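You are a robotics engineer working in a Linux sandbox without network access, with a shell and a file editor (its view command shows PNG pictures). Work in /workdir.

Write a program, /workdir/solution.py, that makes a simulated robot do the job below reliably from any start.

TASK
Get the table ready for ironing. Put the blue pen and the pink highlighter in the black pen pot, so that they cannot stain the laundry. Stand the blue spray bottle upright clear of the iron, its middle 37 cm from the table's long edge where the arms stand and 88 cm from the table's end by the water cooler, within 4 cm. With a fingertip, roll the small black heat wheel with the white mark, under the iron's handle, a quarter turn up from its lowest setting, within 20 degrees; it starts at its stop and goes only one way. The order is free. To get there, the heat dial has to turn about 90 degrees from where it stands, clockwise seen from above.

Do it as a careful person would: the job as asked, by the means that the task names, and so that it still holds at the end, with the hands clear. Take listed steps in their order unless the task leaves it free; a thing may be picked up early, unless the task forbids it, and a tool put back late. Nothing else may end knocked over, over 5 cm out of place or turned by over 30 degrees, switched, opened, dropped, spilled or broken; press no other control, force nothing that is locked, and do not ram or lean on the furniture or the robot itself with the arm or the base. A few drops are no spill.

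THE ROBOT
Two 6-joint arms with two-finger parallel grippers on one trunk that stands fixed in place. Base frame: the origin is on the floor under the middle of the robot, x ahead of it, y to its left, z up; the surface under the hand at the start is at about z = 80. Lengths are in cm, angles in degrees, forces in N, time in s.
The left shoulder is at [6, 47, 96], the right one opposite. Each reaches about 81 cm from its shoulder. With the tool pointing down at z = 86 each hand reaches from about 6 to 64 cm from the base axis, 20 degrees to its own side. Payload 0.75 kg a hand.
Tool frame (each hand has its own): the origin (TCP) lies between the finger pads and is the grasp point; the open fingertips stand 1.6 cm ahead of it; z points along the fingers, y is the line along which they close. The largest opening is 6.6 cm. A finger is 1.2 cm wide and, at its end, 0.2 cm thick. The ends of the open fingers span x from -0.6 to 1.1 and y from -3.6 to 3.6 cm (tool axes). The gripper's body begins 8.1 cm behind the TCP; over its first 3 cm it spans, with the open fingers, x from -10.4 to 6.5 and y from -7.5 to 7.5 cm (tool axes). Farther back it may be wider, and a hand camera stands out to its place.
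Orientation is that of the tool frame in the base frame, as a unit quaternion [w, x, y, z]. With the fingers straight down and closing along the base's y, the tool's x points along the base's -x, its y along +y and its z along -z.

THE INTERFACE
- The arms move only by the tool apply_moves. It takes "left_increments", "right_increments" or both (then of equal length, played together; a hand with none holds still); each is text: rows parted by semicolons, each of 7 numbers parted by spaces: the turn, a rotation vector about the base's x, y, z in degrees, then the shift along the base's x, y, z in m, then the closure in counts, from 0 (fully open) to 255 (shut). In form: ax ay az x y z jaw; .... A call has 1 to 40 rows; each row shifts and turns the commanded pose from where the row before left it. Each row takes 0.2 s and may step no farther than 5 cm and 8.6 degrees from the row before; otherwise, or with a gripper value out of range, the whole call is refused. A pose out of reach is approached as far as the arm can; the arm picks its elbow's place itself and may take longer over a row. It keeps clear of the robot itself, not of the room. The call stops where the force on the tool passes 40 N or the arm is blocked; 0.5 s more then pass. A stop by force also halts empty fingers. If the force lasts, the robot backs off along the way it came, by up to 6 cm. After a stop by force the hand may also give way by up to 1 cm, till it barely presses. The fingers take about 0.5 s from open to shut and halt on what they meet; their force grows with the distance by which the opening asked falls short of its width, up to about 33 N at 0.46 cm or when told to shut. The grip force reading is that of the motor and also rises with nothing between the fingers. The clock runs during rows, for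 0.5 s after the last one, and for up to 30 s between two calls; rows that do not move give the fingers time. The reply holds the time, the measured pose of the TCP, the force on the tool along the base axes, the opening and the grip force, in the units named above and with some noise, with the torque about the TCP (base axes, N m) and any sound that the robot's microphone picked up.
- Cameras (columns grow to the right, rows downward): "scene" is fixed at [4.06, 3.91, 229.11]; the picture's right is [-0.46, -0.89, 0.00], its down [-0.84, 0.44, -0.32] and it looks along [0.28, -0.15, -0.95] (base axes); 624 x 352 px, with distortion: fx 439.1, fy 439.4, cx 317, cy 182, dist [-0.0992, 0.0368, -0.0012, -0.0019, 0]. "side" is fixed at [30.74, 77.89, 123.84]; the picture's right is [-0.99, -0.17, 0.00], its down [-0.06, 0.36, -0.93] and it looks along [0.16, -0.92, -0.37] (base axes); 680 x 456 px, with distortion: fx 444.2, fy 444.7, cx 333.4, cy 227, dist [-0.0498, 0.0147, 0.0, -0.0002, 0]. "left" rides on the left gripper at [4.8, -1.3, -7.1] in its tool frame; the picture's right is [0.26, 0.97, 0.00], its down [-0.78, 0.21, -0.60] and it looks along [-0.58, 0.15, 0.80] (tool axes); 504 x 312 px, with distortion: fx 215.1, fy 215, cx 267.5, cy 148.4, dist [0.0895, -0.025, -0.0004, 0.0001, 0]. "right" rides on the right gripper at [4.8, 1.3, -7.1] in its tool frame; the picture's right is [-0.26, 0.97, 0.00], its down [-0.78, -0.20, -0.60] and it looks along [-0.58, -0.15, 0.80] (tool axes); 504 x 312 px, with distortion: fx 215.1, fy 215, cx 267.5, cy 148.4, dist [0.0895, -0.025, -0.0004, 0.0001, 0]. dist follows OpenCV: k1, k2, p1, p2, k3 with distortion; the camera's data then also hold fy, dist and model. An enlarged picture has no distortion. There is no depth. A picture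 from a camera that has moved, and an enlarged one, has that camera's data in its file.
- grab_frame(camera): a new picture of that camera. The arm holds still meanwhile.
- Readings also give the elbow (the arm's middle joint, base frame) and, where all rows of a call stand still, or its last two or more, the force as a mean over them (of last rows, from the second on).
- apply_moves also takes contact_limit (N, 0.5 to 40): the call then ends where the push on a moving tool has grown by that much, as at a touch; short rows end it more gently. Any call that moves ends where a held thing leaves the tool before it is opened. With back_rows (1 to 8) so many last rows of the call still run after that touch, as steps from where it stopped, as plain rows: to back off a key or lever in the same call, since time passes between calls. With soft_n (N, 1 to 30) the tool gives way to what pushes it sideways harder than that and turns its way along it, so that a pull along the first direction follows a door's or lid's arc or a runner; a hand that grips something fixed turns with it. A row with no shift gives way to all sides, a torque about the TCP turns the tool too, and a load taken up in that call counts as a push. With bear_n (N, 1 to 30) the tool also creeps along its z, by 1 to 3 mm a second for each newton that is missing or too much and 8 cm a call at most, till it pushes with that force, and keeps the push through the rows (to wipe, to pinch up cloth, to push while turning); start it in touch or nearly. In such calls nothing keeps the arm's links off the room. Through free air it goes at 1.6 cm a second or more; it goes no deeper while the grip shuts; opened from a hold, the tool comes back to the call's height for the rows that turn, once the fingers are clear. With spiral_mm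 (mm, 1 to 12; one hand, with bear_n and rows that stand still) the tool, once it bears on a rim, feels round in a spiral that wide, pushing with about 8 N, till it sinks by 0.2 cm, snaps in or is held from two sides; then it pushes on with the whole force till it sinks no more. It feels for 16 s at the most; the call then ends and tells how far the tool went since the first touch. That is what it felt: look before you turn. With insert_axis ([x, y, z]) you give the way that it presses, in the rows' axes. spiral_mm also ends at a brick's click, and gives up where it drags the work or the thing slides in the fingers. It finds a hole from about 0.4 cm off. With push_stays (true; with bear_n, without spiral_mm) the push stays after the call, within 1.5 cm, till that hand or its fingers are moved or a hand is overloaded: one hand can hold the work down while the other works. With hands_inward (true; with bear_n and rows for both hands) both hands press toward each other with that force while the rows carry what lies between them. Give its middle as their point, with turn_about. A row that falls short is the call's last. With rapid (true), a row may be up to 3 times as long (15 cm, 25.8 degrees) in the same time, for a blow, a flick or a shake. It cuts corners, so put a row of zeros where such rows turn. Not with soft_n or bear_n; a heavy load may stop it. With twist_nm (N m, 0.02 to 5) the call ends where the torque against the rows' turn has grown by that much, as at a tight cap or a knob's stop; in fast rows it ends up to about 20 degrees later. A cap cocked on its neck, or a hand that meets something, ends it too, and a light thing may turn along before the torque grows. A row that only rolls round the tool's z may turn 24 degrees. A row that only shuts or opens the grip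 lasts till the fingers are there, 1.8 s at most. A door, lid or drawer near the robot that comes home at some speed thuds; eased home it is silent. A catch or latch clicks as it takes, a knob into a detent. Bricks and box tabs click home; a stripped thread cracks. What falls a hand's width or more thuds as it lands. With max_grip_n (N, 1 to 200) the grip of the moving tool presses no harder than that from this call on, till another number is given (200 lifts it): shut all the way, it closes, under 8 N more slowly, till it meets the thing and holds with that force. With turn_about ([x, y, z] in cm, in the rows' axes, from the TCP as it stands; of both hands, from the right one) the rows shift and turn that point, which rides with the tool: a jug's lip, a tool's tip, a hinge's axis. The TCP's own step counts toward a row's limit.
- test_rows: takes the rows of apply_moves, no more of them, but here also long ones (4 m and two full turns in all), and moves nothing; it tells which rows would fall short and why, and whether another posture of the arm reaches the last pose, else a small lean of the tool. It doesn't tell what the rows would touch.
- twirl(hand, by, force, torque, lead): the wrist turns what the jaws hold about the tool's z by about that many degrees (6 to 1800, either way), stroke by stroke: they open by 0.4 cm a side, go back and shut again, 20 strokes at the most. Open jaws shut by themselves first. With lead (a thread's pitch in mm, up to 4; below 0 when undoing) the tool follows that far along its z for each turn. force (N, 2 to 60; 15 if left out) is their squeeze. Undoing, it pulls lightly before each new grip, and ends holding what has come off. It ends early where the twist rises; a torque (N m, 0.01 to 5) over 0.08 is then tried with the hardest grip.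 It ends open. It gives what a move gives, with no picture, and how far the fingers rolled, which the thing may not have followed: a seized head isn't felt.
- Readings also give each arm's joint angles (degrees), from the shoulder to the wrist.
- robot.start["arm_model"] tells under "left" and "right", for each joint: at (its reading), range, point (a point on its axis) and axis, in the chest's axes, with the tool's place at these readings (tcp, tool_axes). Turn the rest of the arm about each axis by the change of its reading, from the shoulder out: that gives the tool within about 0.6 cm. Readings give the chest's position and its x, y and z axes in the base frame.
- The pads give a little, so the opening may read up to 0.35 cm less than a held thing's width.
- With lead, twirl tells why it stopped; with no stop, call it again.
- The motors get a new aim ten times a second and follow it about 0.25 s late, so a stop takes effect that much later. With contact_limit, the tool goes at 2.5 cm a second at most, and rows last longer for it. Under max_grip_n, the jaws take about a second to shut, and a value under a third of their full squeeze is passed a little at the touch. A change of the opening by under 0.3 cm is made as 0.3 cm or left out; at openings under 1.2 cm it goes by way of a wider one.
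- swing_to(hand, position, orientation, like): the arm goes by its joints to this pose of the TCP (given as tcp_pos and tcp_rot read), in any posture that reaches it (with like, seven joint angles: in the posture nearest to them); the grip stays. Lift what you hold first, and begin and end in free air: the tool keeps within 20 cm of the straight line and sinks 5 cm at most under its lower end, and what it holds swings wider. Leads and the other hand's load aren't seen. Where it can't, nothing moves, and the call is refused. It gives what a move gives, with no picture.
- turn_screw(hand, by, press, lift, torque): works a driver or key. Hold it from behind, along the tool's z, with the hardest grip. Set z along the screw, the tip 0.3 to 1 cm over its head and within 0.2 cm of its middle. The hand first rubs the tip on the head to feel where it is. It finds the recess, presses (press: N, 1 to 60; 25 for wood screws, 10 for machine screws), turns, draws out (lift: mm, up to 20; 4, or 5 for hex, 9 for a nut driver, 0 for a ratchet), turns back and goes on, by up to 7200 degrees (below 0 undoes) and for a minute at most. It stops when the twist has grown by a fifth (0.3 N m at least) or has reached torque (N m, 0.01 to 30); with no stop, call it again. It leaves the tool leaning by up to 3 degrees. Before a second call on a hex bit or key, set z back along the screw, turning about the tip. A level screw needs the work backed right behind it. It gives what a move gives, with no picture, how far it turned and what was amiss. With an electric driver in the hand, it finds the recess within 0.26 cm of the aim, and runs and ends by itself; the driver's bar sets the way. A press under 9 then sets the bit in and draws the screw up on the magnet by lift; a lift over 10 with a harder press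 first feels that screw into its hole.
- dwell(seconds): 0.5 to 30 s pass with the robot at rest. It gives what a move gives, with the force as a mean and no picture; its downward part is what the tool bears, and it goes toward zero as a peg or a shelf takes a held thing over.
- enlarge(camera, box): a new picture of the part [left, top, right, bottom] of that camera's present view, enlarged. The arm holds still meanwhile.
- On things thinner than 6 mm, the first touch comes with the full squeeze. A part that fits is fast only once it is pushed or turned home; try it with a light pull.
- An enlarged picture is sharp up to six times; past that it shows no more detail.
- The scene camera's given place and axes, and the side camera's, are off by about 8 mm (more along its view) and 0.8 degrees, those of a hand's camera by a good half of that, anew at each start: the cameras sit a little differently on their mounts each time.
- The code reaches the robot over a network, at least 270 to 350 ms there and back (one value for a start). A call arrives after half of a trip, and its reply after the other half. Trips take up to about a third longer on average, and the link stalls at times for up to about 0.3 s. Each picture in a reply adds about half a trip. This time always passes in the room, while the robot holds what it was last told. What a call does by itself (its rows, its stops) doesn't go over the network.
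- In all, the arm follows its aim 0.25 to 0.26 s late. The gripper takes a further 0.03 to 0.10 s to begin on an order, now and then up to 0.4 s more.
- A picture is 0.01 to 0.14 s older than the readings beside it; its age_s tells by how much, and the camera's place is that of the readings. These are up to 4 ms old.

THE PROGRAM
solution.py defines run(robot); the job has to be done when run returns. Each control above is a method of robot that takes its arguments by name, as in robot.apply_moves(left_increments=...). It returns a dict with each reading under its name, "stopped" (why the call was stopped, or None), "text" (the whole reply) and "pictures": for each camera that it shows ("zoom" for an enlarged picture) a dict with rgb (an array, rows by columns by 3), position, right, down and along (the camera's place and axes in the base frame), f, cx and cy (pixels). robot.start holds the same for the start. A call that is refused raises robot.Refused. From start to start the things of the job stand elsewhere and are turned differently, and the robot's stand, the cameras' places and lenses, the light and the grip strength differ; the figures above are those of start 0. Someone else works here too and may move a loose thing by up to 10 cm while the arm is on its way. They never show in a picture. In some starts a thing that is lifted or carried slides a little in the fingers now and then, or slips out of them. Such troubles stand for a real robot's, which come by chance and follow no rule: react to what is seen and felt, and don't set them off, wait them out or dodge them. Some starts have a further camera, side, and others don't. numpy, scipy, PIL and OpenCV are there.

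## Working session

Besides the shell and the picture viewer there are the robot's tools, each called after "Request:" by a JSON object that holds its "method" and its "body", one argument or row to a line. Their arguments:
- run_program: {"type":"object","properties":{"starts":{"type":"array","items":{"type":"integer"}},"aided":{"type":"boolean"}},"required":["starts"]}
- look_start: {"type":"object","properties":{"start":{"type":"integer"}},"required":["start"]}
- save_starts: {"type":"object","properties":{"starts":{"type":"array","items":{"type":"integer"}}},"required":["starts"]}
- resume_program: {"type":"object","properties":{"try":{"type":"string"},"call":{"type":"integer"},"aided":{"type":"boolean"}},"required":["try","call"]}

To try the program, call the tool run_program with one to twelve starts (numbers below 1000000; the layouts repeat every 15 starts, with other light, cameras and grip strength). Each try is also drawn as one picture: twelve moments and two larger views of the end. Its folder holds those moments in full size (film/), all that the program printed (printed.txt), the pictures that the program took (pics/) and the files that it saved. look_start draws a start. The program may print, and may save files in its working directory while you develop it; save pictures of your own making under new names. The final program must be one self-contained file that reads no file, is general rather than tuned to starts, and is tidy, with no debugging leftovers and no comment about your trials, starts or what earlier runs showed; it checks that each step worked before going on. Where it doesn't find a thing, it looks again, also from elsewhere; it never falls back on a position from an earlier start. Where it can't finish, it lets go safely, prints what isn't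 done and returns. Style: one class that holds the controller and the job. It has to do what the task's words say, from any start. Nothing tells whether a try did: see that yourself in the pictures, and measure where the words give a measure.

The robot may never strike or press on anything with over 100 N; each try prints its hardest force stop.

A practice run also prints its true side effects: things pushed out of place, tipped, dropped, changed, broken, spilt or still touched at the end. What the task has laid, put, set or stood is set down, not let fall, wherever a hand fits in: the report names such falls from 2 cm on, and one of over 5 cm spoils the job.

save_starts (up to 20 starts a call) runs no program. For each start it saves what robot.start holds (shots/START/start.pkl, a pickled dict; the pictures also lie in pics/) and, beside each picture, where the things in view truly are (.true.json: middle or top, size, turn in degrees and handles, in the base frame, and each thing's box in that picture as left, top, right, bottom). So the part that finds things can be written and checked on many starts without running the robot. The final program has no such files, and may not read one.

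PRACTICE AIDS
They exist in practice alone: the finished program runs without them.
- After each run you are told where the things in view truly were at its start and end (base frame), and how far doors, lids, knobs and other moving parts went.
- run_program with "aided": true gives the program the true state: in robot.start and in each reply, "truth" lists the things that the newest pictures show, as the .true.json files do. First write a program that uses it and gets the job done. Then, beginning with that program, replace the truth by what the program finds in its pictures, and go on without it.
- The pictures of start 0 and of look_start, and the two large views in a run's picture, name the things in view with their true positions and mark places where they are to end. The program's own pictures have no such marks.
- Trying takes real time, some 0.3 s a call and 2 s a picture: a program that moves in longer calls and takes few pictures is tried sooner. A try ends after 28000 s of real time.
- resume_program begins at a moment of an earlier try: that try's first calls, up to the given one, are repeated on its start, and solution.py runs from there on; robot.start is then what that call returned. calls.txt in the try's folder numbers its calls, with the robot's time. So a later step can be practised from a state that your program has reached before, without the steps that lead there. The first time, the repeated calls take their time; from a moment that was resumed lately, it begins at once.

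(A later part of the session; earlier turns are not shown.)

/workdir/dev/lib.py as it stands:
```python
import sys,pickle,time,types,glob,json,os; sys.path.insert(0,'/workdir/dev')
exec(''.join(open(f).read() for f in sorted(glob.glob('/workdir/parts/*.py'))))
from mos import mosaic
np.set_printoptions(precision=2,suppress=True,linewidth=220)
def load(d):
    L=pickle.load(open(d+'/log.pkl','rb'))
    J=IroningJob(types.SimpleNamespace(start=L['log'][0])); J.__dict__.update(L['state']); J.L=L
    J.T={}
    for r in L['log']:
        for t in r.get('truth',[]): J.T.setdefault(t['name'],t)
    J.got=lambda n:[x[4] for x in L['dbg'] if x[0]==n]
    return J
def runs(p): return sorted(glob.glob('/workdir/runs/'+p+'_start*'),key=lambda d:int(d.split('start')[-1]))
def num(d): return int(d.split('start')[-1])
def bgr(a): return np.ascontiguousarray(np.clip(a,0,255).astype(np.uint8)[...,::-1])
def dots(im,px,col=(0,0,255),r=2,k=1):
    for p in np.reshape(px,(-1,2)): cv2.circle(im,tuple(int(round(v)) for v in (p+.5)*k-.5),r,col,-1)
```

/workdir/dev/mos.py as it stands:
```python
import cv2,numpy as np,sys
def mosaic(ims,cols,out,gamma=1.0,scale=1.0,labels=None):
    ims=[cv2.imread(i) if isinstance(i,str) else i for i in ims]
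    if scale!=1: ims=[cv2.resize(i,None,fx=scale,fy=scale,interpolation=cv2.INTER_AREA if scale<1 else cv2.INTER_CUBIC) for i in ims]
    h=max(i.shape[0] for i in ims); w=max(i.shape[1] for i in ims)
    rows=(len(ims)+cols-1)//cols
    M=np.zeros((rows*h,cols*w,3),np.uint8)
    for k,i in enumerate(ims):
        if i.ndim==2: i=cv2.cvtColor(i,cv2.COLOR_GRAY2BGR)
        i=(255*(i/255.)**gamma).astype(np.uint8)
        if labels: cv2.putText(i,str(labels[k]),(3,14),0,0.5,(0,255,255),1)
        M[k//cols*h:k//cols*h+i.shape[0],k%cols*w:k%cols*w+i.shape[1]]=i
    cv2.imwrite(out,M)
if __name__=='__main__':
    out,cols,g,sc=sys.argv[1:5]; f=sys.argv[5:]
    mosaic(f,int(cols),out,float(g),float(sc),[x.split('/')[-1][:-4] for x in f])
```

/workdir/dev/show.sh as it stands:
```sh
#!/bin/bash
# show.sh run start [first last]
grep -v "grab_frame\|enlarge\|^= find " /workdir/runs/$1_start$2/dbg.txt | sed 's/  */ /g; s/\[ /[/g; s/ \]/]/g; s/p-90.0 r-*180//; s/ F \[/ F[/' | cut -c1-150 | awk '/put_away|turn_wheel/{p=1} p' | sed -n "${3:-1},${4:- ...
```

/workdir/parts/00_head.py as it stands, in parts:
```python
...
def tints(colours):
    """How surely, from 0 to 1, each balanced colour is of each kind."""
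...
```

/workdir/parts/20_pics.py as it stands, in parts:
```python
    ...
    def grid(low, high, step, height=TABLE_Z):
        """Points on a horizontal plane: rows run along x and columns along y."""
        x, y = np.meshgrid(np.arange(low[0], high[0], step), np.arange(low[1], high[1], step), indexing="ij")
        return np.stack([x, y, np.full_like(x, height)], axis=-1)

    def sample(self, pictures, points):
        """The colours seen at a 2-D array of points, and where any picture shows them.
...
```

View /workdir/runs/019_start0/film.png

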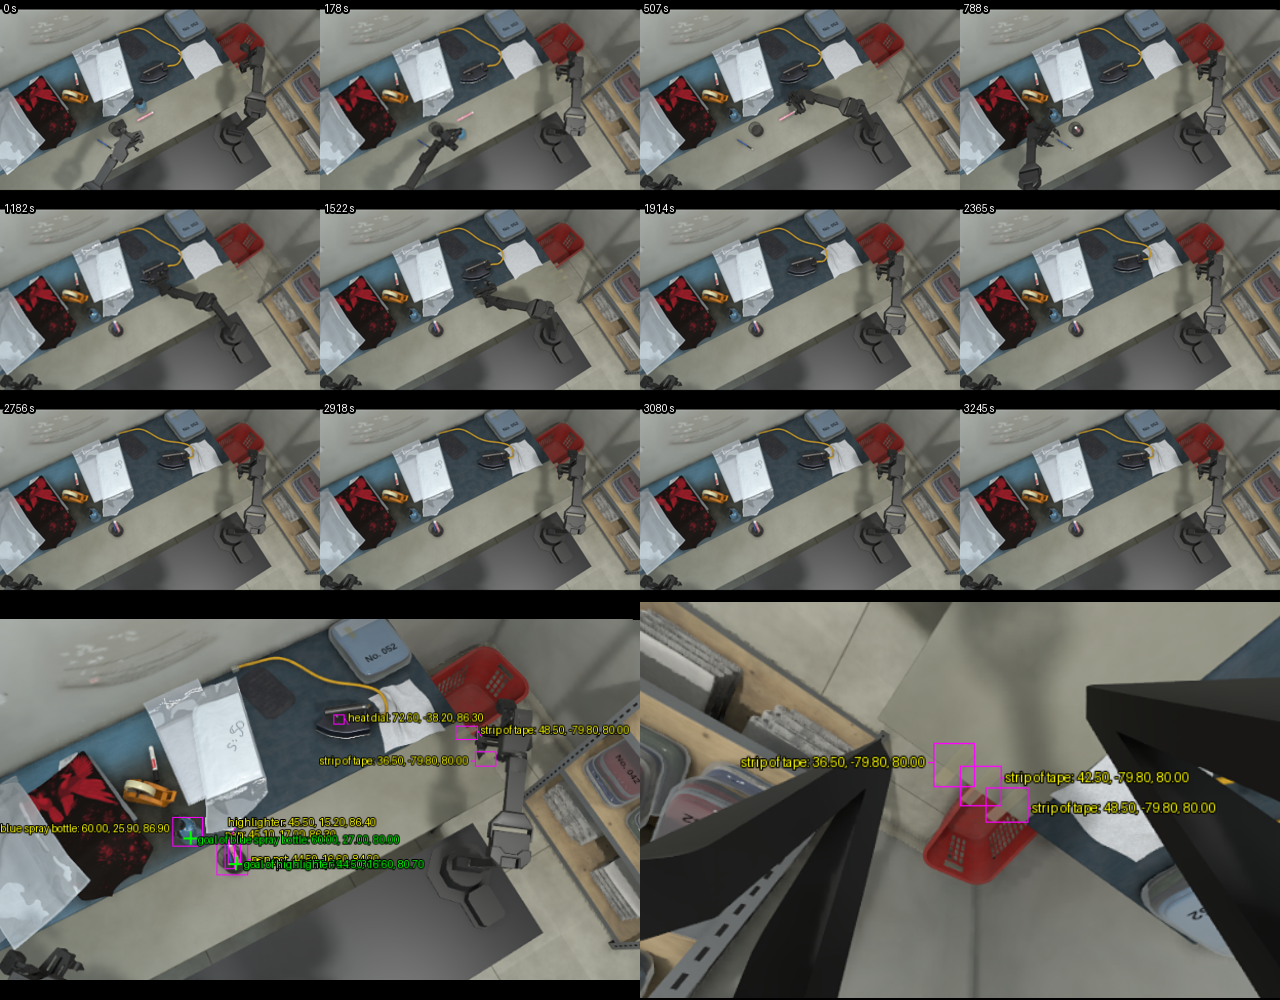

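```bash
cd /workdir && for s in 0 2 3; do echo == $s; grep "find_mark\|moved wheel\|stroke\|turn_wheel" runs/019_start$s/dbg.txt | sed 's/  */ /g; s/pic:right//; s/ 86.[35]//g; s/ 0\. 0\.//g'| cut -c1-110 | head -24; done; awk '/> stroke/{p++} p==1' runs/019_start0/dbg.txt | sed 's/  */ /g; s/w 6.* q/q/' | cut -c1-120 | sed -n 8,24p
```

```text
== 0
> turn_wheel 
= find_mark  [ 68.8 -21.25 ] 87.00 -> [[ 68.63 -21.04 ], 90.58] 0.0s
> stroke right [ 68.63 -21.04 ] -3.00 48.00 1.90 
 * moved wheel [ 69. -21. 0.2] -> [ 69. -21. 28.9]
= find_mark  [ 68.63 -21.04 ] 87.00 -> [[ 68.59 -21. ], 60.92] 0.0s
> stroke right [ 68.59 -21. ] -3.00 48.00 1.90 
 * moved wheel [ 69. -21. 29.1] -> [ 69. -21. 55.5]
 * moved wheel [ 69. -21. 55.5] -> [ 69. -21. 58.3]
= find_mark  [ 68.59 -21. ] 57.34 -> [[ 68.57 -21.02 ], 31.87] 0.0s
> stroke right [ 68.57 -21.02 ] -3.00 31.29 1.90 
 * moved wheel [ 69. -21. 58.5] -> [ 69. -21. 72.6]
= find_mark  [ 68.57 -21.02 ] 28.29 -> [[ 68.56 -20.98 ], 16.69] 0.0s
> stroke right [ 68.56 -20.98 ] -3.00 16.10 2.40 
 * moved wheel [ 69. -21. 74.9] -> [ 69. -21. 78.4]
= find_mark  [ 68.56 -20.98 ] 13.10 -> [[ 68.56 -21.01 ], 12.41] 0.0s
> stroke right [ 68.56 -21.01 ] -3.00 11.83 2.90 
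 * moved wheel [ 69. -21. 78.4] -> [ 69. -21. 74.2]
 * moved wheel [ 69. -21. 74.2] -> [ 69.1 -21.3 75. ]
= find_mark  [ 68.56 -21.01 ] 8.83 -> [[ 68.85 -21.48 ], 14.98] 0.0s
> stroke right [ 68.85 -21.48 ] -3.00 14.39 3.40 
 * moved wheel [ 69.2 -21.5 72.1] -> [ 69.3 -21.9 73.2]
= find_mark  [ 68.85 -21.48 ] 11.39 -> [[ 68.84 -21.91 ], 15.90] 0.0s
> turn_wheel 
= find_mark  [ 69.05 -22.05 ] 12.31 -> [[ 68.88 -21.92 ], 15.87] 0.0s
== 2
> turn_wheel 
= find_mark  [ 69.15 -21.4 ] 88.50 -> [[ 69.97 -21.08 ], 89.84] 0.0s
> stroke right [ 69.97 -21.08 ] -1.50 48.00 1.90 
 * moved wheel [ 69. -21. -0. ] -> [ 69. -21. 36.1]
= find_mark  [ 69.97 -21.08 ] 88.50 -> [[ 69.91 -21.12 ], 52.11] 0.0s
> stroke right [ 69.91 -21.12 ] -1.50 48.00 1.90 
 * moved wheel [ 69. -21. 37.2] -> [ 69. -21. 77.1]
 * moved wheel [ 69. -21. 77.1] -> [ 69. -21. 81. ]
= find_mark  [ 69.91 -21.12 ] 50.77 -> [[ 69.91 -21.09 ], 8.65] 0.0s
> stroke right [ 69.91 -21.09 ] -1.50 8.81 1.90 
= find_mark  [ 69.91 -21.09 ] 7.31 -> [[ 69.9 -21.11 ], 8.80] 0.0s
> stroke right [ 69.9 -21.11 ] -1.50 8.96 2.40 
= find_mark  [ 69.9 -21.11 ] 7.46 -> [[ 69.89 -21.12 ], 11.81] 0.0s
> stroke right [ 69.89 -21.12 ] -1.50 11.98 2.90 
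 * moved wheel [ 69. -21. 78.3] -> [ 69. -21. 75.7]
 * moved wheel [ 69. -21. 75.7] -> [ 69.1 -21.3 77.9]
= find_mark  [ 69.89 -21.12 ] 10.48 -> [[ 70.05 -21.68 ], 8.87] 0.0s
> stroke right [ 70.05 -21.68 ] -1.50 9.04 3.40 
 * moved wheel [ 69.1 -21.5 80.4] -> [ 69.1 -21.5 75.4]
 * moved wheel [ 69.1 -21.5 75.4] -> [ 69.2 -22.1 78.6]
 * moved wheel [ 69.2 -22.1 78.6] -> [ 69.4 -22.4 79.5]
= find_mark  [ 70.05 -21.68 ] 7.54 -> [[ 70.25 -22.61 ], 9.32] 0.0s
== 3
> turn_wheel 
= find_mark  [ 69.55 -20.95 ] 88.50 -> [[ 69.99 -20.74 ], 90.69] 0.0s
> stroke right [ 69.99 -20.74 ] -1.50 48.00 1.90 
 * moved wheel [ 69. -21. 0.3] -> [ 69. -21. 28.6]
 * moved wheel [ 69. -21. 28.6] -> [ 69. -21. 32.2]
= find_mark  [ 69.99 -20.74 ] 88.50 -> [[ 69.89 -20.76 ], 57.70] 0.0s
> stroke right [ 69.89 -20.76 ] -1.50 48.00 1.90 
 * moved wheel [ 69. -21. 31.9] -> [ 69. -21. 76.4]
= find_mark  [ 69.89 -20.76 ] 55.50 -> [[ 69.87 -20.77 ], 14.89] 0.0s
> stroke right [ 69.87 -20.77 ] -1.50 14.20 1.90 
= find_mark  [ 69.87 -20.77 ] 12.70 -> [[ 69.88 -20.76 ], 13.79] 0.0s
> stroke right [ 69.88 -20.76 ] -1.50 13.09 2.40 
 * moved wheel [ 69. -21. 79.3] -> [ 69. -21. 75.5]
= find_mark  [ 69.88 -20.76 ] 11.59 -> [[ 69.87 -20.74 ], 15.02] 0.0s
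> stroke right [ 69.87 -20.74 ] -1.50 14.32 2.90 
 * moved wheel [ 69. -21. 75.6] -> [ 69.1 -21.4 80.4]
= find_mark  [ 69.87 -20.74 ] 12.82 -> [[ 70.07 -21.29 ], 9.54] 0.0s
> stroke right [ 70.07 -21.29 ] -1.50 8.84 3.40 
 * moved wheel [ 69.2 -21.5 77.9] -> [ 69.2 -21.7 74.5]
= find_mark  [ 70.07 -21.29 ] 7.34 -> [[ 70.07 -21.49 ], 15.33] 0.0s
> turn_wheel 
= find_mark  [ 69.85 -21.6 ] 13.13 -> [[ 70.15 -21.49 ], 14.73] 0.0s
> stroke right [ 70.15 -21.49 ] -3.00 15.54 1.90 
 * moved wheel [ 69.2 -21.7 76.4] -> [ 69.2 -21.7 81.7]
 #417 t1078 r rows1 <65.73 -21.74 87.20 h-3 p32.0 r180> F [-18 -9 6] q [ 32 43 79 -81 28 -82] 
 #418 t1079 r rows1 <66.26 -21.96 86.87 h-3 p32.2 r-180> F [-17 -9 6] q [ 31 44 78 -81 27 -83] 
 #419 t1080 r rows5 <66.67 -22.29 86.71 h-1 p31.8 r-179> F [11 13 -1] q [ 30 44 79 -84 25 -81] 
 #420 t1082 r rows4 <67.71 -22.33 86.71 h-1 p32.5 r-180> F [-21 -6 6] q [ 29 45 75 -79 24 -87] 
 * moved wheel [ 69. -21. 86.3 0. 0. 0.2] -> [ 69. -21. 86.3 0. 0. 28.9]
 #421 t1085 r rows9 <67.29 -20.78 86.82 h-3 p32.3 r-180> F [-17 -12 4] q [ 31 46 73 -76 28 -88] 
 #422 t1086 r rows1 <66.79 -20.62 86.23 h-3 p32.6 r180> F [14 7 -3] q [ 32 46 74 -77 28 -87] 
 #423 t1087 r rows2 <65.80 -20.80 86.27 h-3 p33.3 r180> F [18 11 -9] q [ 32 45 77 -78 28 -85] 
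 #424 t1088 r rows2 <65.33 -20.56 87.82 h-3 p32.3 r180> F [16 9 -9] q [ 33 43 78 -78 29 -85] 
 #425 t1089 r rows1 <64.69 -20.42 88.38 h-3 p32.3 r-180> F [19 10 -8] q [ 33 41 80 -79 29 -84] 
 #426 t1090 r rows1 <64.09 -20.51 88.70 h-3 p32.1 r-180> F [18 10 -8] q [ 34 40 82 -80 30 -82] 
 #427 t1091 r rows1 <63.35 -20.38 89.08 h-3 p32.0 r-180> F [19 12 -9] q [ 34 39 83 -80 30 -81] 
 #428 t1092 r rows1 <62.62 -20.30 89.48 h-3 p31.9 r-180> F [17 11 -8] q [ 35 37 85 -81 30 -80] 
 #429 t1093 r rows1 <62.04 -20.21 89.90 h-3 p32.0 r-180> F [18 11 -8] q [ 35 36 86 -81 31 -80] 
 #430 t1094 r rows1 <61.28 -20.32 90.11 h-3 p32.2 r180> F [18 11 -7] q [ 36 35 88 -81 31 -80] 
 #431 grab_frame {'camera': 'right'}
= find_mark pic:right [ 68.63 -21.04 86.5 ] 87.00 -> [[ 68.59 -21. 86.5 ], 60.92] 0.0s
```

```bash
cd /workdir && f() { sed 's/\[pic.*\] ->/->/; s/p-90.0 r-*180//; s/  */ /g' | cut -c1-100; }; grep "^= find" runs/019_start0/dbg.txt | tail -12 | f; echo; grep "^= find" runs/019_start3/dbg.txt | tail -7 | f; echo; dev/show.sh 019 2 | grep -n "put_away\|plan\|Setback\|take\|set_down\|bring\|moved\|find_in" | cut -c1-120 | head -40
cat > dev/v3.py <<'E'
exec(open('/workdir/dev/lib.py').read())
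ims=[]
for d in sys.argv[1:]:
    J=load('/workdir/runs/'+d); D=J.L['dbg']
    x=[x for x in D if x[0]=='find' and x[2][0]=='pot' and len(x[2][1])>3][-1]
    o=np.array(J.T['pen pot']['centre'][:2]); c,s=J.sample(x[2][1],J.grid(o-[8,10],o+[24,22],.075,80)); k=tints(c)
    ims+=[bgr(c*170)[::-1,::-1].copy(),bgr(np.stack([k['pink'],k['aqua'],k['ink']],-1)*255)[::-1,::-1].copy(),bgr(np.stack([k['black']]*3,-1)*255)[::-1,::-1].copy()]
mosaic(ims,3,'v/a.png')
E
python dev/v3.py 019_start0 019_start3
```

```text
= find bottle -> [0.00, None] 0.0s
= find pot -> [0.44685605, <81.85 25.30 80.00 h-180 >] 0.2s
= find bottle -> [0.3244942, <59.55 25.80 80.00 h-20 >] 0.5s
= find iron -> [0.72183126, <72.10 -38.45 80.00 h-111 >] 2.2s
= find highlighter -> [0.59904706, <45.05 15.60 80.00 h179 >] 0.2s
= find pen -> [0.5008587, <46.20 17.40 80.00 h-11 >] 0.2s
= find bottle -> [0.2913475, <59.00 25.65 80.00 h-30 >] 1.0s
= find bottle -> [0.2793101, <59.45 25.70 80.00 h-23 >] 0.4s
= find bottle -> [0.00, None] 0.0s
= find bottle -> [0.23796886, <59.25 24.35 80.00 h96 >] 2.9s
= find bottle -> [0.00, None] 0.0s
= find bottle -> [0.00, None] 0.0s

= find highlighter -> [0.6315581, <45.20 15.40 80.00 h-154 >] 0.2s
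= find pen -> [0.6948508, <48.50 30.05 80.00 h-83 >] 0.3s
= find pot -> [0.469221, <84.15 26.65 80.00 h-180 >] 0.2s
= find bottle -> [0.38590705, <60.85 26.65 80.00 h-45 >] 0.6s
= find iron -> [0.65235704, <69.90 -23.55 80.00 h-93 >] 2.1s
= find highlighter -> [0.63175976, <45.20 15.40 80.00 h-154 >] 0.2s
= find pen -> [0.69739956, <48.50 30.10 80.00 h-83 >] 0.3s

1:> put_away bottle 
2:= plan bottle -> [left, <0.30 0.00 17.10 h-172 p30.0 r-0>, False] 2.7s
5:> take left bottle <0.30 0.00 17.10 h-172 p30.0 r-0> 
14:> set_down left <bound method IroningJob.goal_places of <<run_path>.IroningJ 
18:= bring left <function IroningJob.set_down.<locals>.places at 0x7f2f68c9f -> <60.40 27.60 80.00 h-48 > 2.6s
34:> put_away highlighter 
35:= plan highlighter -> [right, <4.90 -0.00 1.56 h180 p60.0 r180>, False] 0.3s
38:> take right highlighter <4.90 -0.00 1.56 h180 p60.0 r180> 
46:!! Setback: the highlighter slipped out of the fingers
53:> put_away highlighter 
54:= plan highlighter -> [right, <4.90 -0.00 1.56 h180 p60.0 r180>, False] 0.3s
57:> take right highlighter <4.90 -0.00 1.56 h180 p60.0 r180> 
67:> set_down right <bound method IroningJob.goal_places of <<run_path>.IroningJ 
110:!! Setback: no place is found for the highlighter
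112:> set_down right <bound method IroningJob.handover_places of <<run_path>.Iron 
116:= bring right <function IroningJob.set_down.<locals>.places at 0x7f2f68a7f -> <38.40 -12.00 80.00 h-16 > 2.9s
132:> put_away pen 
133:= plan pen -> [left, <5.10 -0.00 1.56 h180 p60.0 r180>, False] 0.4s
136:> take left pen <5.10 -0.00 1.56 h180 p60.0 r180> 
138: * moved pen [48.3 34.1 80.5 100. 0. 0.] -> [39.5 30.2 80.6 111. 143. 0.]
142:!! Setback: the fingers missed the pen
150:> put_away pen 
151:= plan pen -> [left, <5.10 -0.00 1.56 h180 p60.0 r180>, False] 0.4s
154:> take left pen <5.10 -0.00 1.56 h180 p60.0 r180> 
161: * moved pen [39.4 30.2 80.6 111. 144. 0.] -> [39.7 30.3 80.6 111. 142. 0.]
166:> set_down left <bound method IroningJob.goal_places of <<run_path>.IroningJ 
170:= bring left <function IroningJob.set_down.<locals>.places at 0x7f2f68a7c -> <43.02 7.27 87.51 h108 p-10.0 r-180> 2.
185: * moved pen [42.7 7.9 87.4 -75. 98. 0.] -> [43.3 6.6 87.1 -70. 108. 0.]
191:= find_in_pot pen [pic:scene, pic:scene, pic:scene, pic:scene, pic:scene ..7] -> [1.76, <42.78 6.82 86.29 h116 p-34.
210: * moved wheel [69. -21. 86.3 0. 0. -0.] -> [69. -21. 86.3 0. 0. 36.1]
233: * moved wheel [69. -21. 86.3 0. 0. 37.2] -> [69. -21. 86.3 0. 0. 77.1]
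235: * moved wheel [69. -21. 86.3 0. 0. 77.1] -> [69. -21. 86.3 0. 0. 81.]
298: * moved wheel [69. -21. 86.3 0. 0. 78.3] -> [69. -21. 86.3 0. 0. 75.7]
300: * moved wheel [69. -21. 86.3 0. 0. 75.7] -> [69.1 -21.3 86.3 0. 0. 77.9]
301: * moved iron [69. -23.3 87. 90. 0. 0.] -> [69.1 -23.7 87. 90. 0. 0.]
323: * moved wheel [69.1 -21.5 86.3 0. 0. 80.4] -> [69.1 -21.5 86.3 0. 0. 75.4]
325: * moved wheel [69.1 -21.5 86.3 0. 0. 75.4] -> [69.2 -22.1 86.3 0. 0. 78.6]
326: * moved iron [69.1 -23.9 87. 89. 0. 0.] -> [69.2 -24.5 87. 89. 0. 0.]
328: * moved wheel [69.2 -22.1 86.3 0. 0. 78.6] -> [69.4 -22.4 86.3 0. 0. 79.5]
329: * moved iron [69.2 -24.5 87. 89. 0. 0.] -> [69.3 -24.8 87. 88. 0. 0.]
```

View /workdir/v/a.png

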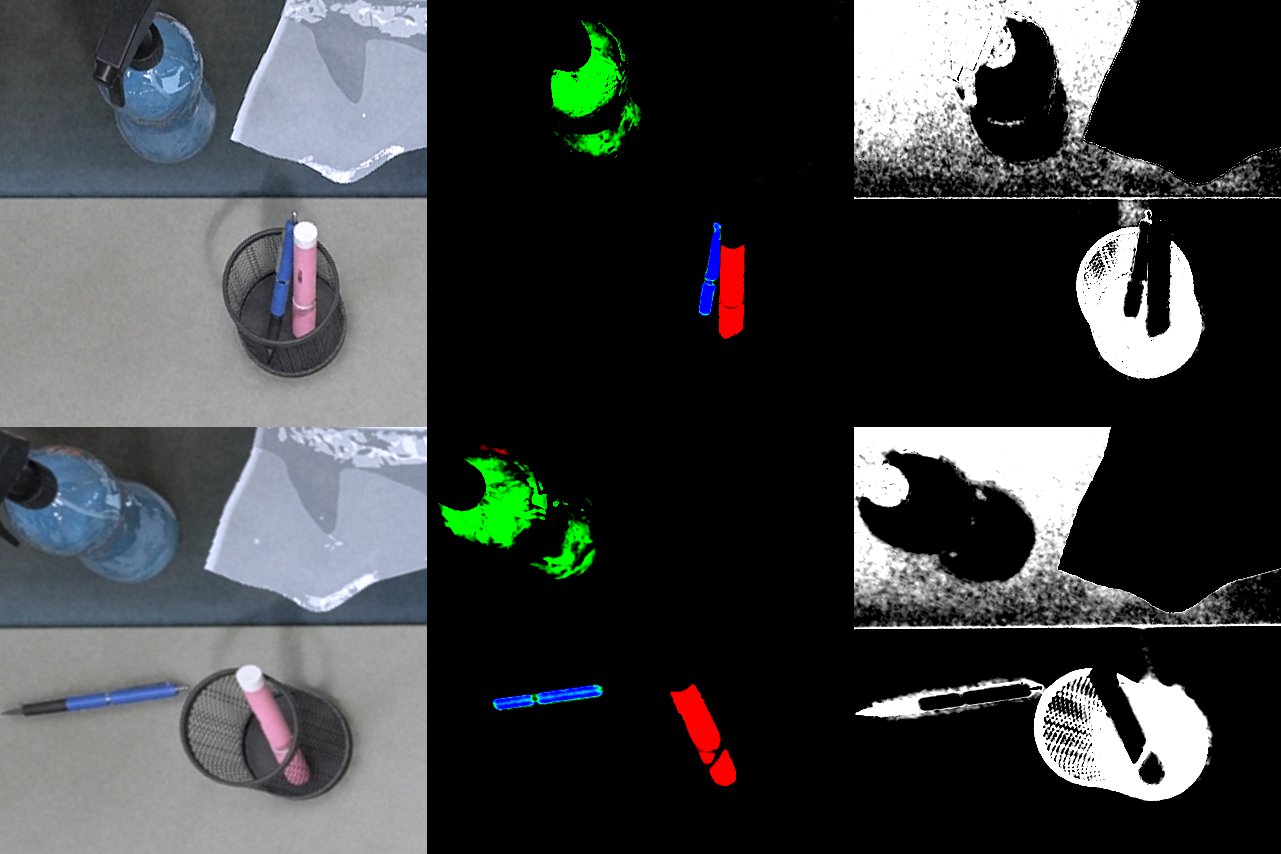

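```bash
cd /workdir && ls . parts dev runs | head -100 && wc -l parts/*.py && cat parts/00_head.py parts/10_kin.py
```

```text
.:
dev
mk.sh
parts
pics
runs
shots
solution.py
start0
summ.py
v

dev:
b1.py
b2.py
base0.py
caltest.py
e1.py
e2.py
e3.py
e4.py
e5.py
e6.py
fitarm.py
full.py
lib.py
mos.py
noise.py
p1.py
p2.py
rec.py
recal.py
show.sh
sub.py
t1.py
t10.py
t2.py
t3.py
t4.py
t5.py
t6.py
t7.py
t8.py
t9.py
tips.py
truepose.py
v1.py
v2.py
v3.py

parts:
00_head.py
10_kin.py
15_move.py
20_pics.py
30_cal.py
35_survey.py
40_find.py
45_table.py
50_watch.py
55_plan.py
60_carry.py
65_wheel.py
70_main.py
99_run.py

runs:
002_start7
003_start13
003_start3
003_start4
004_start1
006_start2
007_start0
007_start1
007_start10
007_start11
007_start12
007_start14
007_start3
007_start5
007_start6
007_start7
007_start8
007_start9
008_start2
008_start3
009_start3
010_start3
011_start3
012_start2
012_start5
013_start2
013_start5
014_start2
015_start5
016_start5
017_start2
017_start5
018_start5
  218 parts/00_head.py
   81 parts/10_kin.py
  109 parts/15_move.py
  112 parts/20_pics.py
  100 parts/30_cal.py
   32 parts/35_survey.py
   57 parts/40_find.py
   47 parts/45_table.py
  105 parts/50_watch.py
  136 parts/55_plan.py
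  115 parts/60_carry.py
   80 parts/65_wheel.py
   55 parts/70_main.py
    4 parts/99_run.py
 1251 total
"""Get the table ready for ironing.

Lengths are in cm and angles in degrees, in the robot's base frame. A pose is a
4 x 4 matrix. The readings and the cameras' given places are a few degrees off,
so the program first calibrates them against each other; all poses after that
are the corrected ones.
"""
import itertools
from collections import Counter

import cv2
import numpy as np
from scipy import ndimage
from scipy.optimize import least_squares
from scipy.spatial import ConvexHull
from scipy.spatial.transform import Rotation

HANDS = ("left", "right")
JOINTS = [0, 1, 3, 4, 5, 6]  # the third of the seven readings is no joint
INWARD = {"left": -1.0, "right": 1.0}  # sign of a heading toward the other arm
UP = np.array([0.0, 0.0, 1.0])
STILL = (np.zeros(3), np.zeros(3))  # a step that neither turns nor shifts
STRAIGHT_ELBOW = 55.0
TABLE_Z = 80.0

BOTTLE_FROM_EDGE, BOTTLE_FROM_END, BOTTLE_WITHIN = 37.0, 88.0, 2.8
WHEEL_TURN, WHEEL_WITHIN = 90.0, 14.0
WHEEL_PITCH, LONGEST_STROKE = 32.0, 48.0
PENS = ("highlighter", "pen")
THINGS = ("pot", "bottle", "iron", *PENS)
TRIES = 7
HANDOVER_COST = 3.0
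CARRY_HEIGHT = 4.0
LANE = 2.2  # from the pot's middle, for the second pen
SURE = 0.38  # the score from which a match is believed
GLIMPSE = 0.2  # the score that confirms a thing where it is expected
ROOMY = 6.0  # a gap that is as good as any wider one

FULL_OPENING = 6.6
TIP_Z = 1.6  # the fingertips, ahead of the TCP
TIP_CORNERS = np.array([[0.85, -3.3, TIP_Z], [0.85, 3.3, TIP_Z]])  # of the open fingers, on the camera's side
LOW_CORNER = np.array([-0.35, 0.0, TIP_Z])  # of the shut fingers, on the other side

WORK_AREA = (np.array([16.0, -52.0]), np.array([84.0, 56.0]))

# Postures: radius from the shoulder, heading, height, pitch and roll.
PARKED = (27, -35, 112, 90, 0)
SURVEY = [(36, 30, 110, 90, 0), (48, 40, 106, 85, 75), (62, 25, 107, 35, 160), (40, 35, 106, 80, -80),
          (56, 40, 107, 45, -160), (64, 20, 107, 40, -160)]
SEARCH = [(46, 40, 112, 85, 0), (56, 30, 112, 65, 160), (50, 65, 112, 70, 160)]
END_VIEWS = [(52, -55, 106, 75, 0), (60, -55, 104, 25, -160), (58, -70, 108, 60, 0)]


def pose(rotation, position):
    matrix = np.eye(4)
    matrix[:3, :3], matrix[:3, 3] = rotation, position
    return matrix


def turn(vector):
    """The rotation matrix of a rotation vector in degrees."""
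    return cv2.Rodrigues(np.radians(np.asarray(vector, float)))[0]


def apply(matrix, points):
    return np.asarray(points) @ matrix[:3, :3].T + matrix[:3, 3]


def shifted(matrix, shift):
    return pose(matrix[:3, :3], matrix[:3, 3] + shift)


def spin_between(start, end):
    """The rotation vector that turns one pose's axes into another's."""
    return Rotation.from_matrix(end[:3, :3] @ start[:3, :3].T).as_rotvec(degrees=True)


def between(start, end, share):
    return pose(turn(share * spin_between(start, end)) @ start[:3, :3], (start + share * (end - start))[:3, 3])


def unit(vector):
    return vector / np.linalg.norm(vector, axis=-1, keepdims=True)


def level(heading):
    """The horizontal unit vector with this heading."""
    return np.array([np.cos(np.radians(heading)), np.sin(np.radians(heading)), 0.0])


def heading_of(vector):
    return np.degrees(np.arctan2(vector[1], vector[0]))


def wrap(angle):
    return (angle + 180.0) % 360.0 - 180.0


def aim(heading, pitch, roll=0.0):
    """A tool orientation; with no roll its camera is below or behind the fingers."""
    return turn([0, 0, heading]) @ turn([0, 90.0 + pitch, 0]) @ turn([0, 0, roll])


def box(x, y, z):
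    """The corners of a box with these ranges."""
    return np.array(list(itertools.product(x, y, z)), float)


def drum(*rings):
    """Points round an upright axis, on rings given as (radius, height)."""
    return np.array([radius * level(heading) + height * UP for radius, height in rings for heading in range(0, 360, 15)])


def rod(start, end, radius, height):
    """Points round the ends of a cylinder that lies along x."""
    return drum((radius, start), (radius, end))[:, ::-1] + height * UP


def skin(solids):
    """Points spread all over convex solids."""
    points = np.vstack([np.linspace(solid[:, None], solid, 7).reshape(-1, 3) for solid in solids])
    return points[np.unique(np.round(points / 0.7), axis=0, return_index=True)[1]]


def gripper(opening):
    """The gripper's convex parts in its tool frame: fingers, rail, plate, camera, weight and motor."""
    inner = opening / 2
    finger = np.vstack([box((-0.35, 0.85), (inner, inner + 0.3), (TIP_Z,)),
                        box((-2.45, 2.95), (inner, inner + 2.5), (-8.1, -4.5))])
    return [finger, finger * [1, -1, 1], box((-2, 2), (-7.5, 7.5), (-10.5, -8.1)),
            box((-3.1, 3.1), (-5.2, 5.2), (-10.5, -8.1)), box((3, 6.7), (-2.6, 2.6), (-10, -6.8)),
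            box((-10.4, -5), (-2.3, 2.3), (-13, -9.3)), box((-5, 3), (-3, 3), (-24, -10.5))]


def tints(colours):
    """How surely, from 0 to 1, each balanced colour is of each kind."""
    r, g, b = np.moveaxis(np.log(colours + 0.03), -1, 0)
    red, blue, light = r - g, b - g, (r + g + b) / 3

    def surely(*margins):
        return np.clip(0.5 + np.min(margins, axis=0) / 0.1, 0, 1).astype(np.float32)

    return {
        "pink": surely(red - 0.16, 0.9 - red, blue + 0.02, light + 0.9),
        "ink": surely(blue - 0.42, 0.05 - red, b + 0.8),
        "aqua": surely(-red - 0.14, blue - 0.04, 0.5 - blue, b + 0.15),
        "black": surely(-light - 0.3, red + 0.13, 0.3 - red, 0.35 - blue, blue + 0.3),
        "slate": surely(-light - 0.12, light + 1.6, red + 0.09, 0.2 - red, blue + 0.2),
        "white": surely(b - 0.13, 0.16 - abs(red)),
        "yellow": surely(-blue - 0.5, light + 0.6),
        "wood": surely(red - 0.14, -blue - 0.08),
        "grey": surely(0.09 - abs(red), 0.08 - abs(blue), light + 0.45, 0.18 - light),
        "pad": surely(-red - 0.13, 0.42 - blue, -b - 0.15),
    }


# Each thing's convex parts by colour, with their weights in a match. A thing's frame stands on
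# the table; x points to the pen's tip, the highlighter's white end, the nozzle or the iron's tip.
POT_RADIUS, POT_HEIGHT, POT_FLOOR = 4.0, 9.8, 0.5
WHEEL_HEIGHT, WHEEL_RADIUS, MARK_RADIUS = 6.5, 2.0, 1.15
HEAD_HEIGHT = 17.1
HALF_LENGTH = {"pen": 7.1, "highlighter": 6.1}
GRIP_AT = {"pen": 4.6, "highlighter": 4.4}  # from the middle
THICKNESS = {"pen": 1.0, "highlighter": 1.7, "bottle": 1.8}  # where the fingers hold it
IRON_SOLE = np.array([[x, side * y, z] for x, y in ((8.1, 0), (4, 3), (-2, 5.1), (-10.8, 5))
                      for side in (-1, 1) for z in (4.0, 5.2)])
SHAPES = {
    "pen": [("ink", 0.75, [rod(-6.6, 2.0, 0.5, 0.5)]), ("black", 0.25, [rod(2.0, 5.7, 0.5, 0.5)])],
    "highlighter": [("pink", 0.9, [rod(-6.1, 5.1, 0.85, 0.85)]), ("white", 0.1, [rod(5.1, 6.1, 0.75, 0.85)])],
    "pot": [("black", 1.0, [drum((3.9, 0), (POT_RADIUS, POT_HEIGHT))])],
    "bottle": [("aqua", 0.5, [drum((3.7, 1), (3.7, 4), (2.7, 7)), drum((2.7, 7), (3.5, 10), (3.1, 11.8), (1.6, 13.4))]),
               ("black", 0.5, [box((-2.6, 3.3), (-0.9, 0.9), (16.3, 17.9)), rod(3.3, 4.6, 0.65, 17.2),
                               drum((1.5, 13.4), (1.5, 15))])],
    "iron": [("slate", 0.8, [IRON_SOLE, box((-12.8, -8.8), (-3.1, 3.1), (5, 8.3)), rod(-8, 5.2, 1.6, 13.2)]),
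             ("yellow", 0.2, [rod(-16.5, -13.5, 0.65, 6)])],
}


def solids_of(name):
    return [solid for _, _, solids in SHAPES[name] for solid in solids]


def in_pot(place):
    """Only in the pot does a thing stand tilted."""
    return place[2, 2] < 0.9


def other_hand(hand):
    return HANDS[1 - HANDS.index(hand)]


def cost_of(option):
    return option[0]


class Setback(Exception):
    """A step did not work out."""


class IroningJob:
    """Controls both arms and does the job."""

    def __init__(self, robot):
        self.robot = robot
        self.readings = robot.start
        self.arms = {hand: self.arm_at_zero(hand) for hand in HANDS}
        self.joint_error = {hand: np.zeros(6) for hand in HANDS}
        self.camera_error = {camera: np.zeros(6) for camera in HANDS + ("scene",)}
        self.opening = {hand: FULL_OPENING for hand in HANDS}
        self.finger_mask = {}
        self.reference = None
        self.edge = self.goal = None
        self.places, self.obstacles, self.potted = {}, {}, set()
        self.held = {}
        self.first_mark = self.mark = None
        self.mounts = {hand: self.picture(hand, robot.start) for hand in HANDS}
        for hand, mount in self.mounts.items():
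            mount["pose"] = np.linalg.inv(self.read_tool(hand)) @ mount["given"]

    # ------------------------------------------------------------- kinematics

    def arm_at_zero(self, hand):
        """The arm's model, in the base frame and with all joints at zero."""
        start = self.robot.start
        model = start["arm_model"][hand]
        chest = pose(np.array(start["chest axes"]).T, start["chest position"])
        axes = unit(np.array(model["axis"])[JOINTS])
        points = np.array(model["point"])[JOINTS]
        links = [chest @ link for link in self.chain(axes, points, -np.array(model["at"])[JOINTS])]
        return {
            "axes": np.array([link[:3, :3] @ axis for link, axis in zip(links, axes)]),
            "points": np.array([apply(link, point) for link, point in zip(links, points)]),
            "tool": links[-1] @ pose(Rotation.from_matrix(np.array(model["tool_axes"]).T).as_matrix(), model["tcp"]),
            "range": np.array(model["range"])[JOINTS],
        }

    @staticmethod
    def chain(axes, points, angles):
        """How each link moves when the joints turn by these angles."""
        links, link = [], np.eye(4)
        for axis, point, angle in zip(axes, points, angles):
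            rotation = turn(axis * angle)
            link = link @ pose(rotation, point - rotation @ point)
            links.append(link)
        return links

    def forward(self, hand, angles):
        arm = self.arms[hand]
        return self.chain(arm["axes"], arm["points"], angles)[-1] @ arm["tool"]

    def inverse(self, hand, target, near=0.0, spare=4.0):
        """Joint angles for a tool pose, with the forearm's roll not far from near, or None."""
        arm = self.arms[hand]
        shoulder, elbow, wrist = arm["points"][[1, 2, 4]]
        reach = apply(target @ np.linalg.inv(arm["tool"]), wrist) - shoulder
        upper, lower = np.linalg.norm(elbow - shoulder), np.linalg.norm(wrist - elbow)
        cosine = (reach @ reach - upper**2 - lower**2) / (2 * upper * lower)
        if abs(cosine) > 1:
            return None
        bend = np.arccos(cosine)
        lean = np.arctan2(np.hypot(*reach[:2]), reach[2]) - np.arctan2(lower * np.sin(bend), upper + lower * cosine)
        crank = np.arctan2(*(elbow - shoulder)[[0, 2]])
        heading, lift, fold = heading_of(reach), np.degrees(lean - crank), np.degrees(bend + crank)
        rest = (turn([0, 0, heading]) @ turn([0, lift + fold, 0])).T @ target[:3, :3] @ arm["tool"][:3, :3].T
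        signs = np.sign(arm["axes"].sum(axis=1))
        roll = near * signs[3]
        if np.hypot(*rest[:2, 2]) > 0.02:
            upright = heading_of(rest[:, 2])
            roll = upright if abs(upright - roll) < 120 else wrap(upright + 180)
        rest = turn([0, 0, -roll]) @ rest
        pitch = np.degrees(np.arctan2(rest[0, 2], rest[2, 2]))
        spin = heading_of((turn([0, -pitch, 0]) @ rest)[:, 0])
        angles = np.array([heading, lift, fold, roll, pitch, spin]) * signs
        low, high = arm["range"].T
        return angles if np.all((angles > low + spare) & (angles < high - spare)) else None

    def shoulder(self, hand):
        return self.arms[hand]["points"][1]

    def read_angles(self, hand):
        return np.array(self.readings[hand + "_joint angles"])[JOINTS]

    def correction(self, hand, angles, error):
        """What carries a pose that is read at these joint angles to the real one."""
        return self.forward(hand, angles + error) @ np.linalg.inv(self.forward(hand, angles))

    def read_tool(self, hand):
        rotation = Rotation.from_quat(self.readings[hand + "_tcp_rot"], scalar_first=True)
        return pose(rotation.as_matrix(), self.readings[hand + "_tcp_pos"])

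    def tool(self, hand):
        """The tool's present pose."""
        return self.correction(hand, self.read_angles(hand), self.joint_error[hand]) @ self.read_tool(hand)

    def posture(self, hand, radius, heading, height, pitch, roll=0.0):
        """A tool pose in the arm's own plane; heading and roll count inward."""
        heading *= INWARD[hand]
        position = self.shoulder(hand) * [1, 1, 0] + radius * level(heading) + height * UP
        return pose(aim(heading, pitch, roll * INWARD[hand]), position)
```

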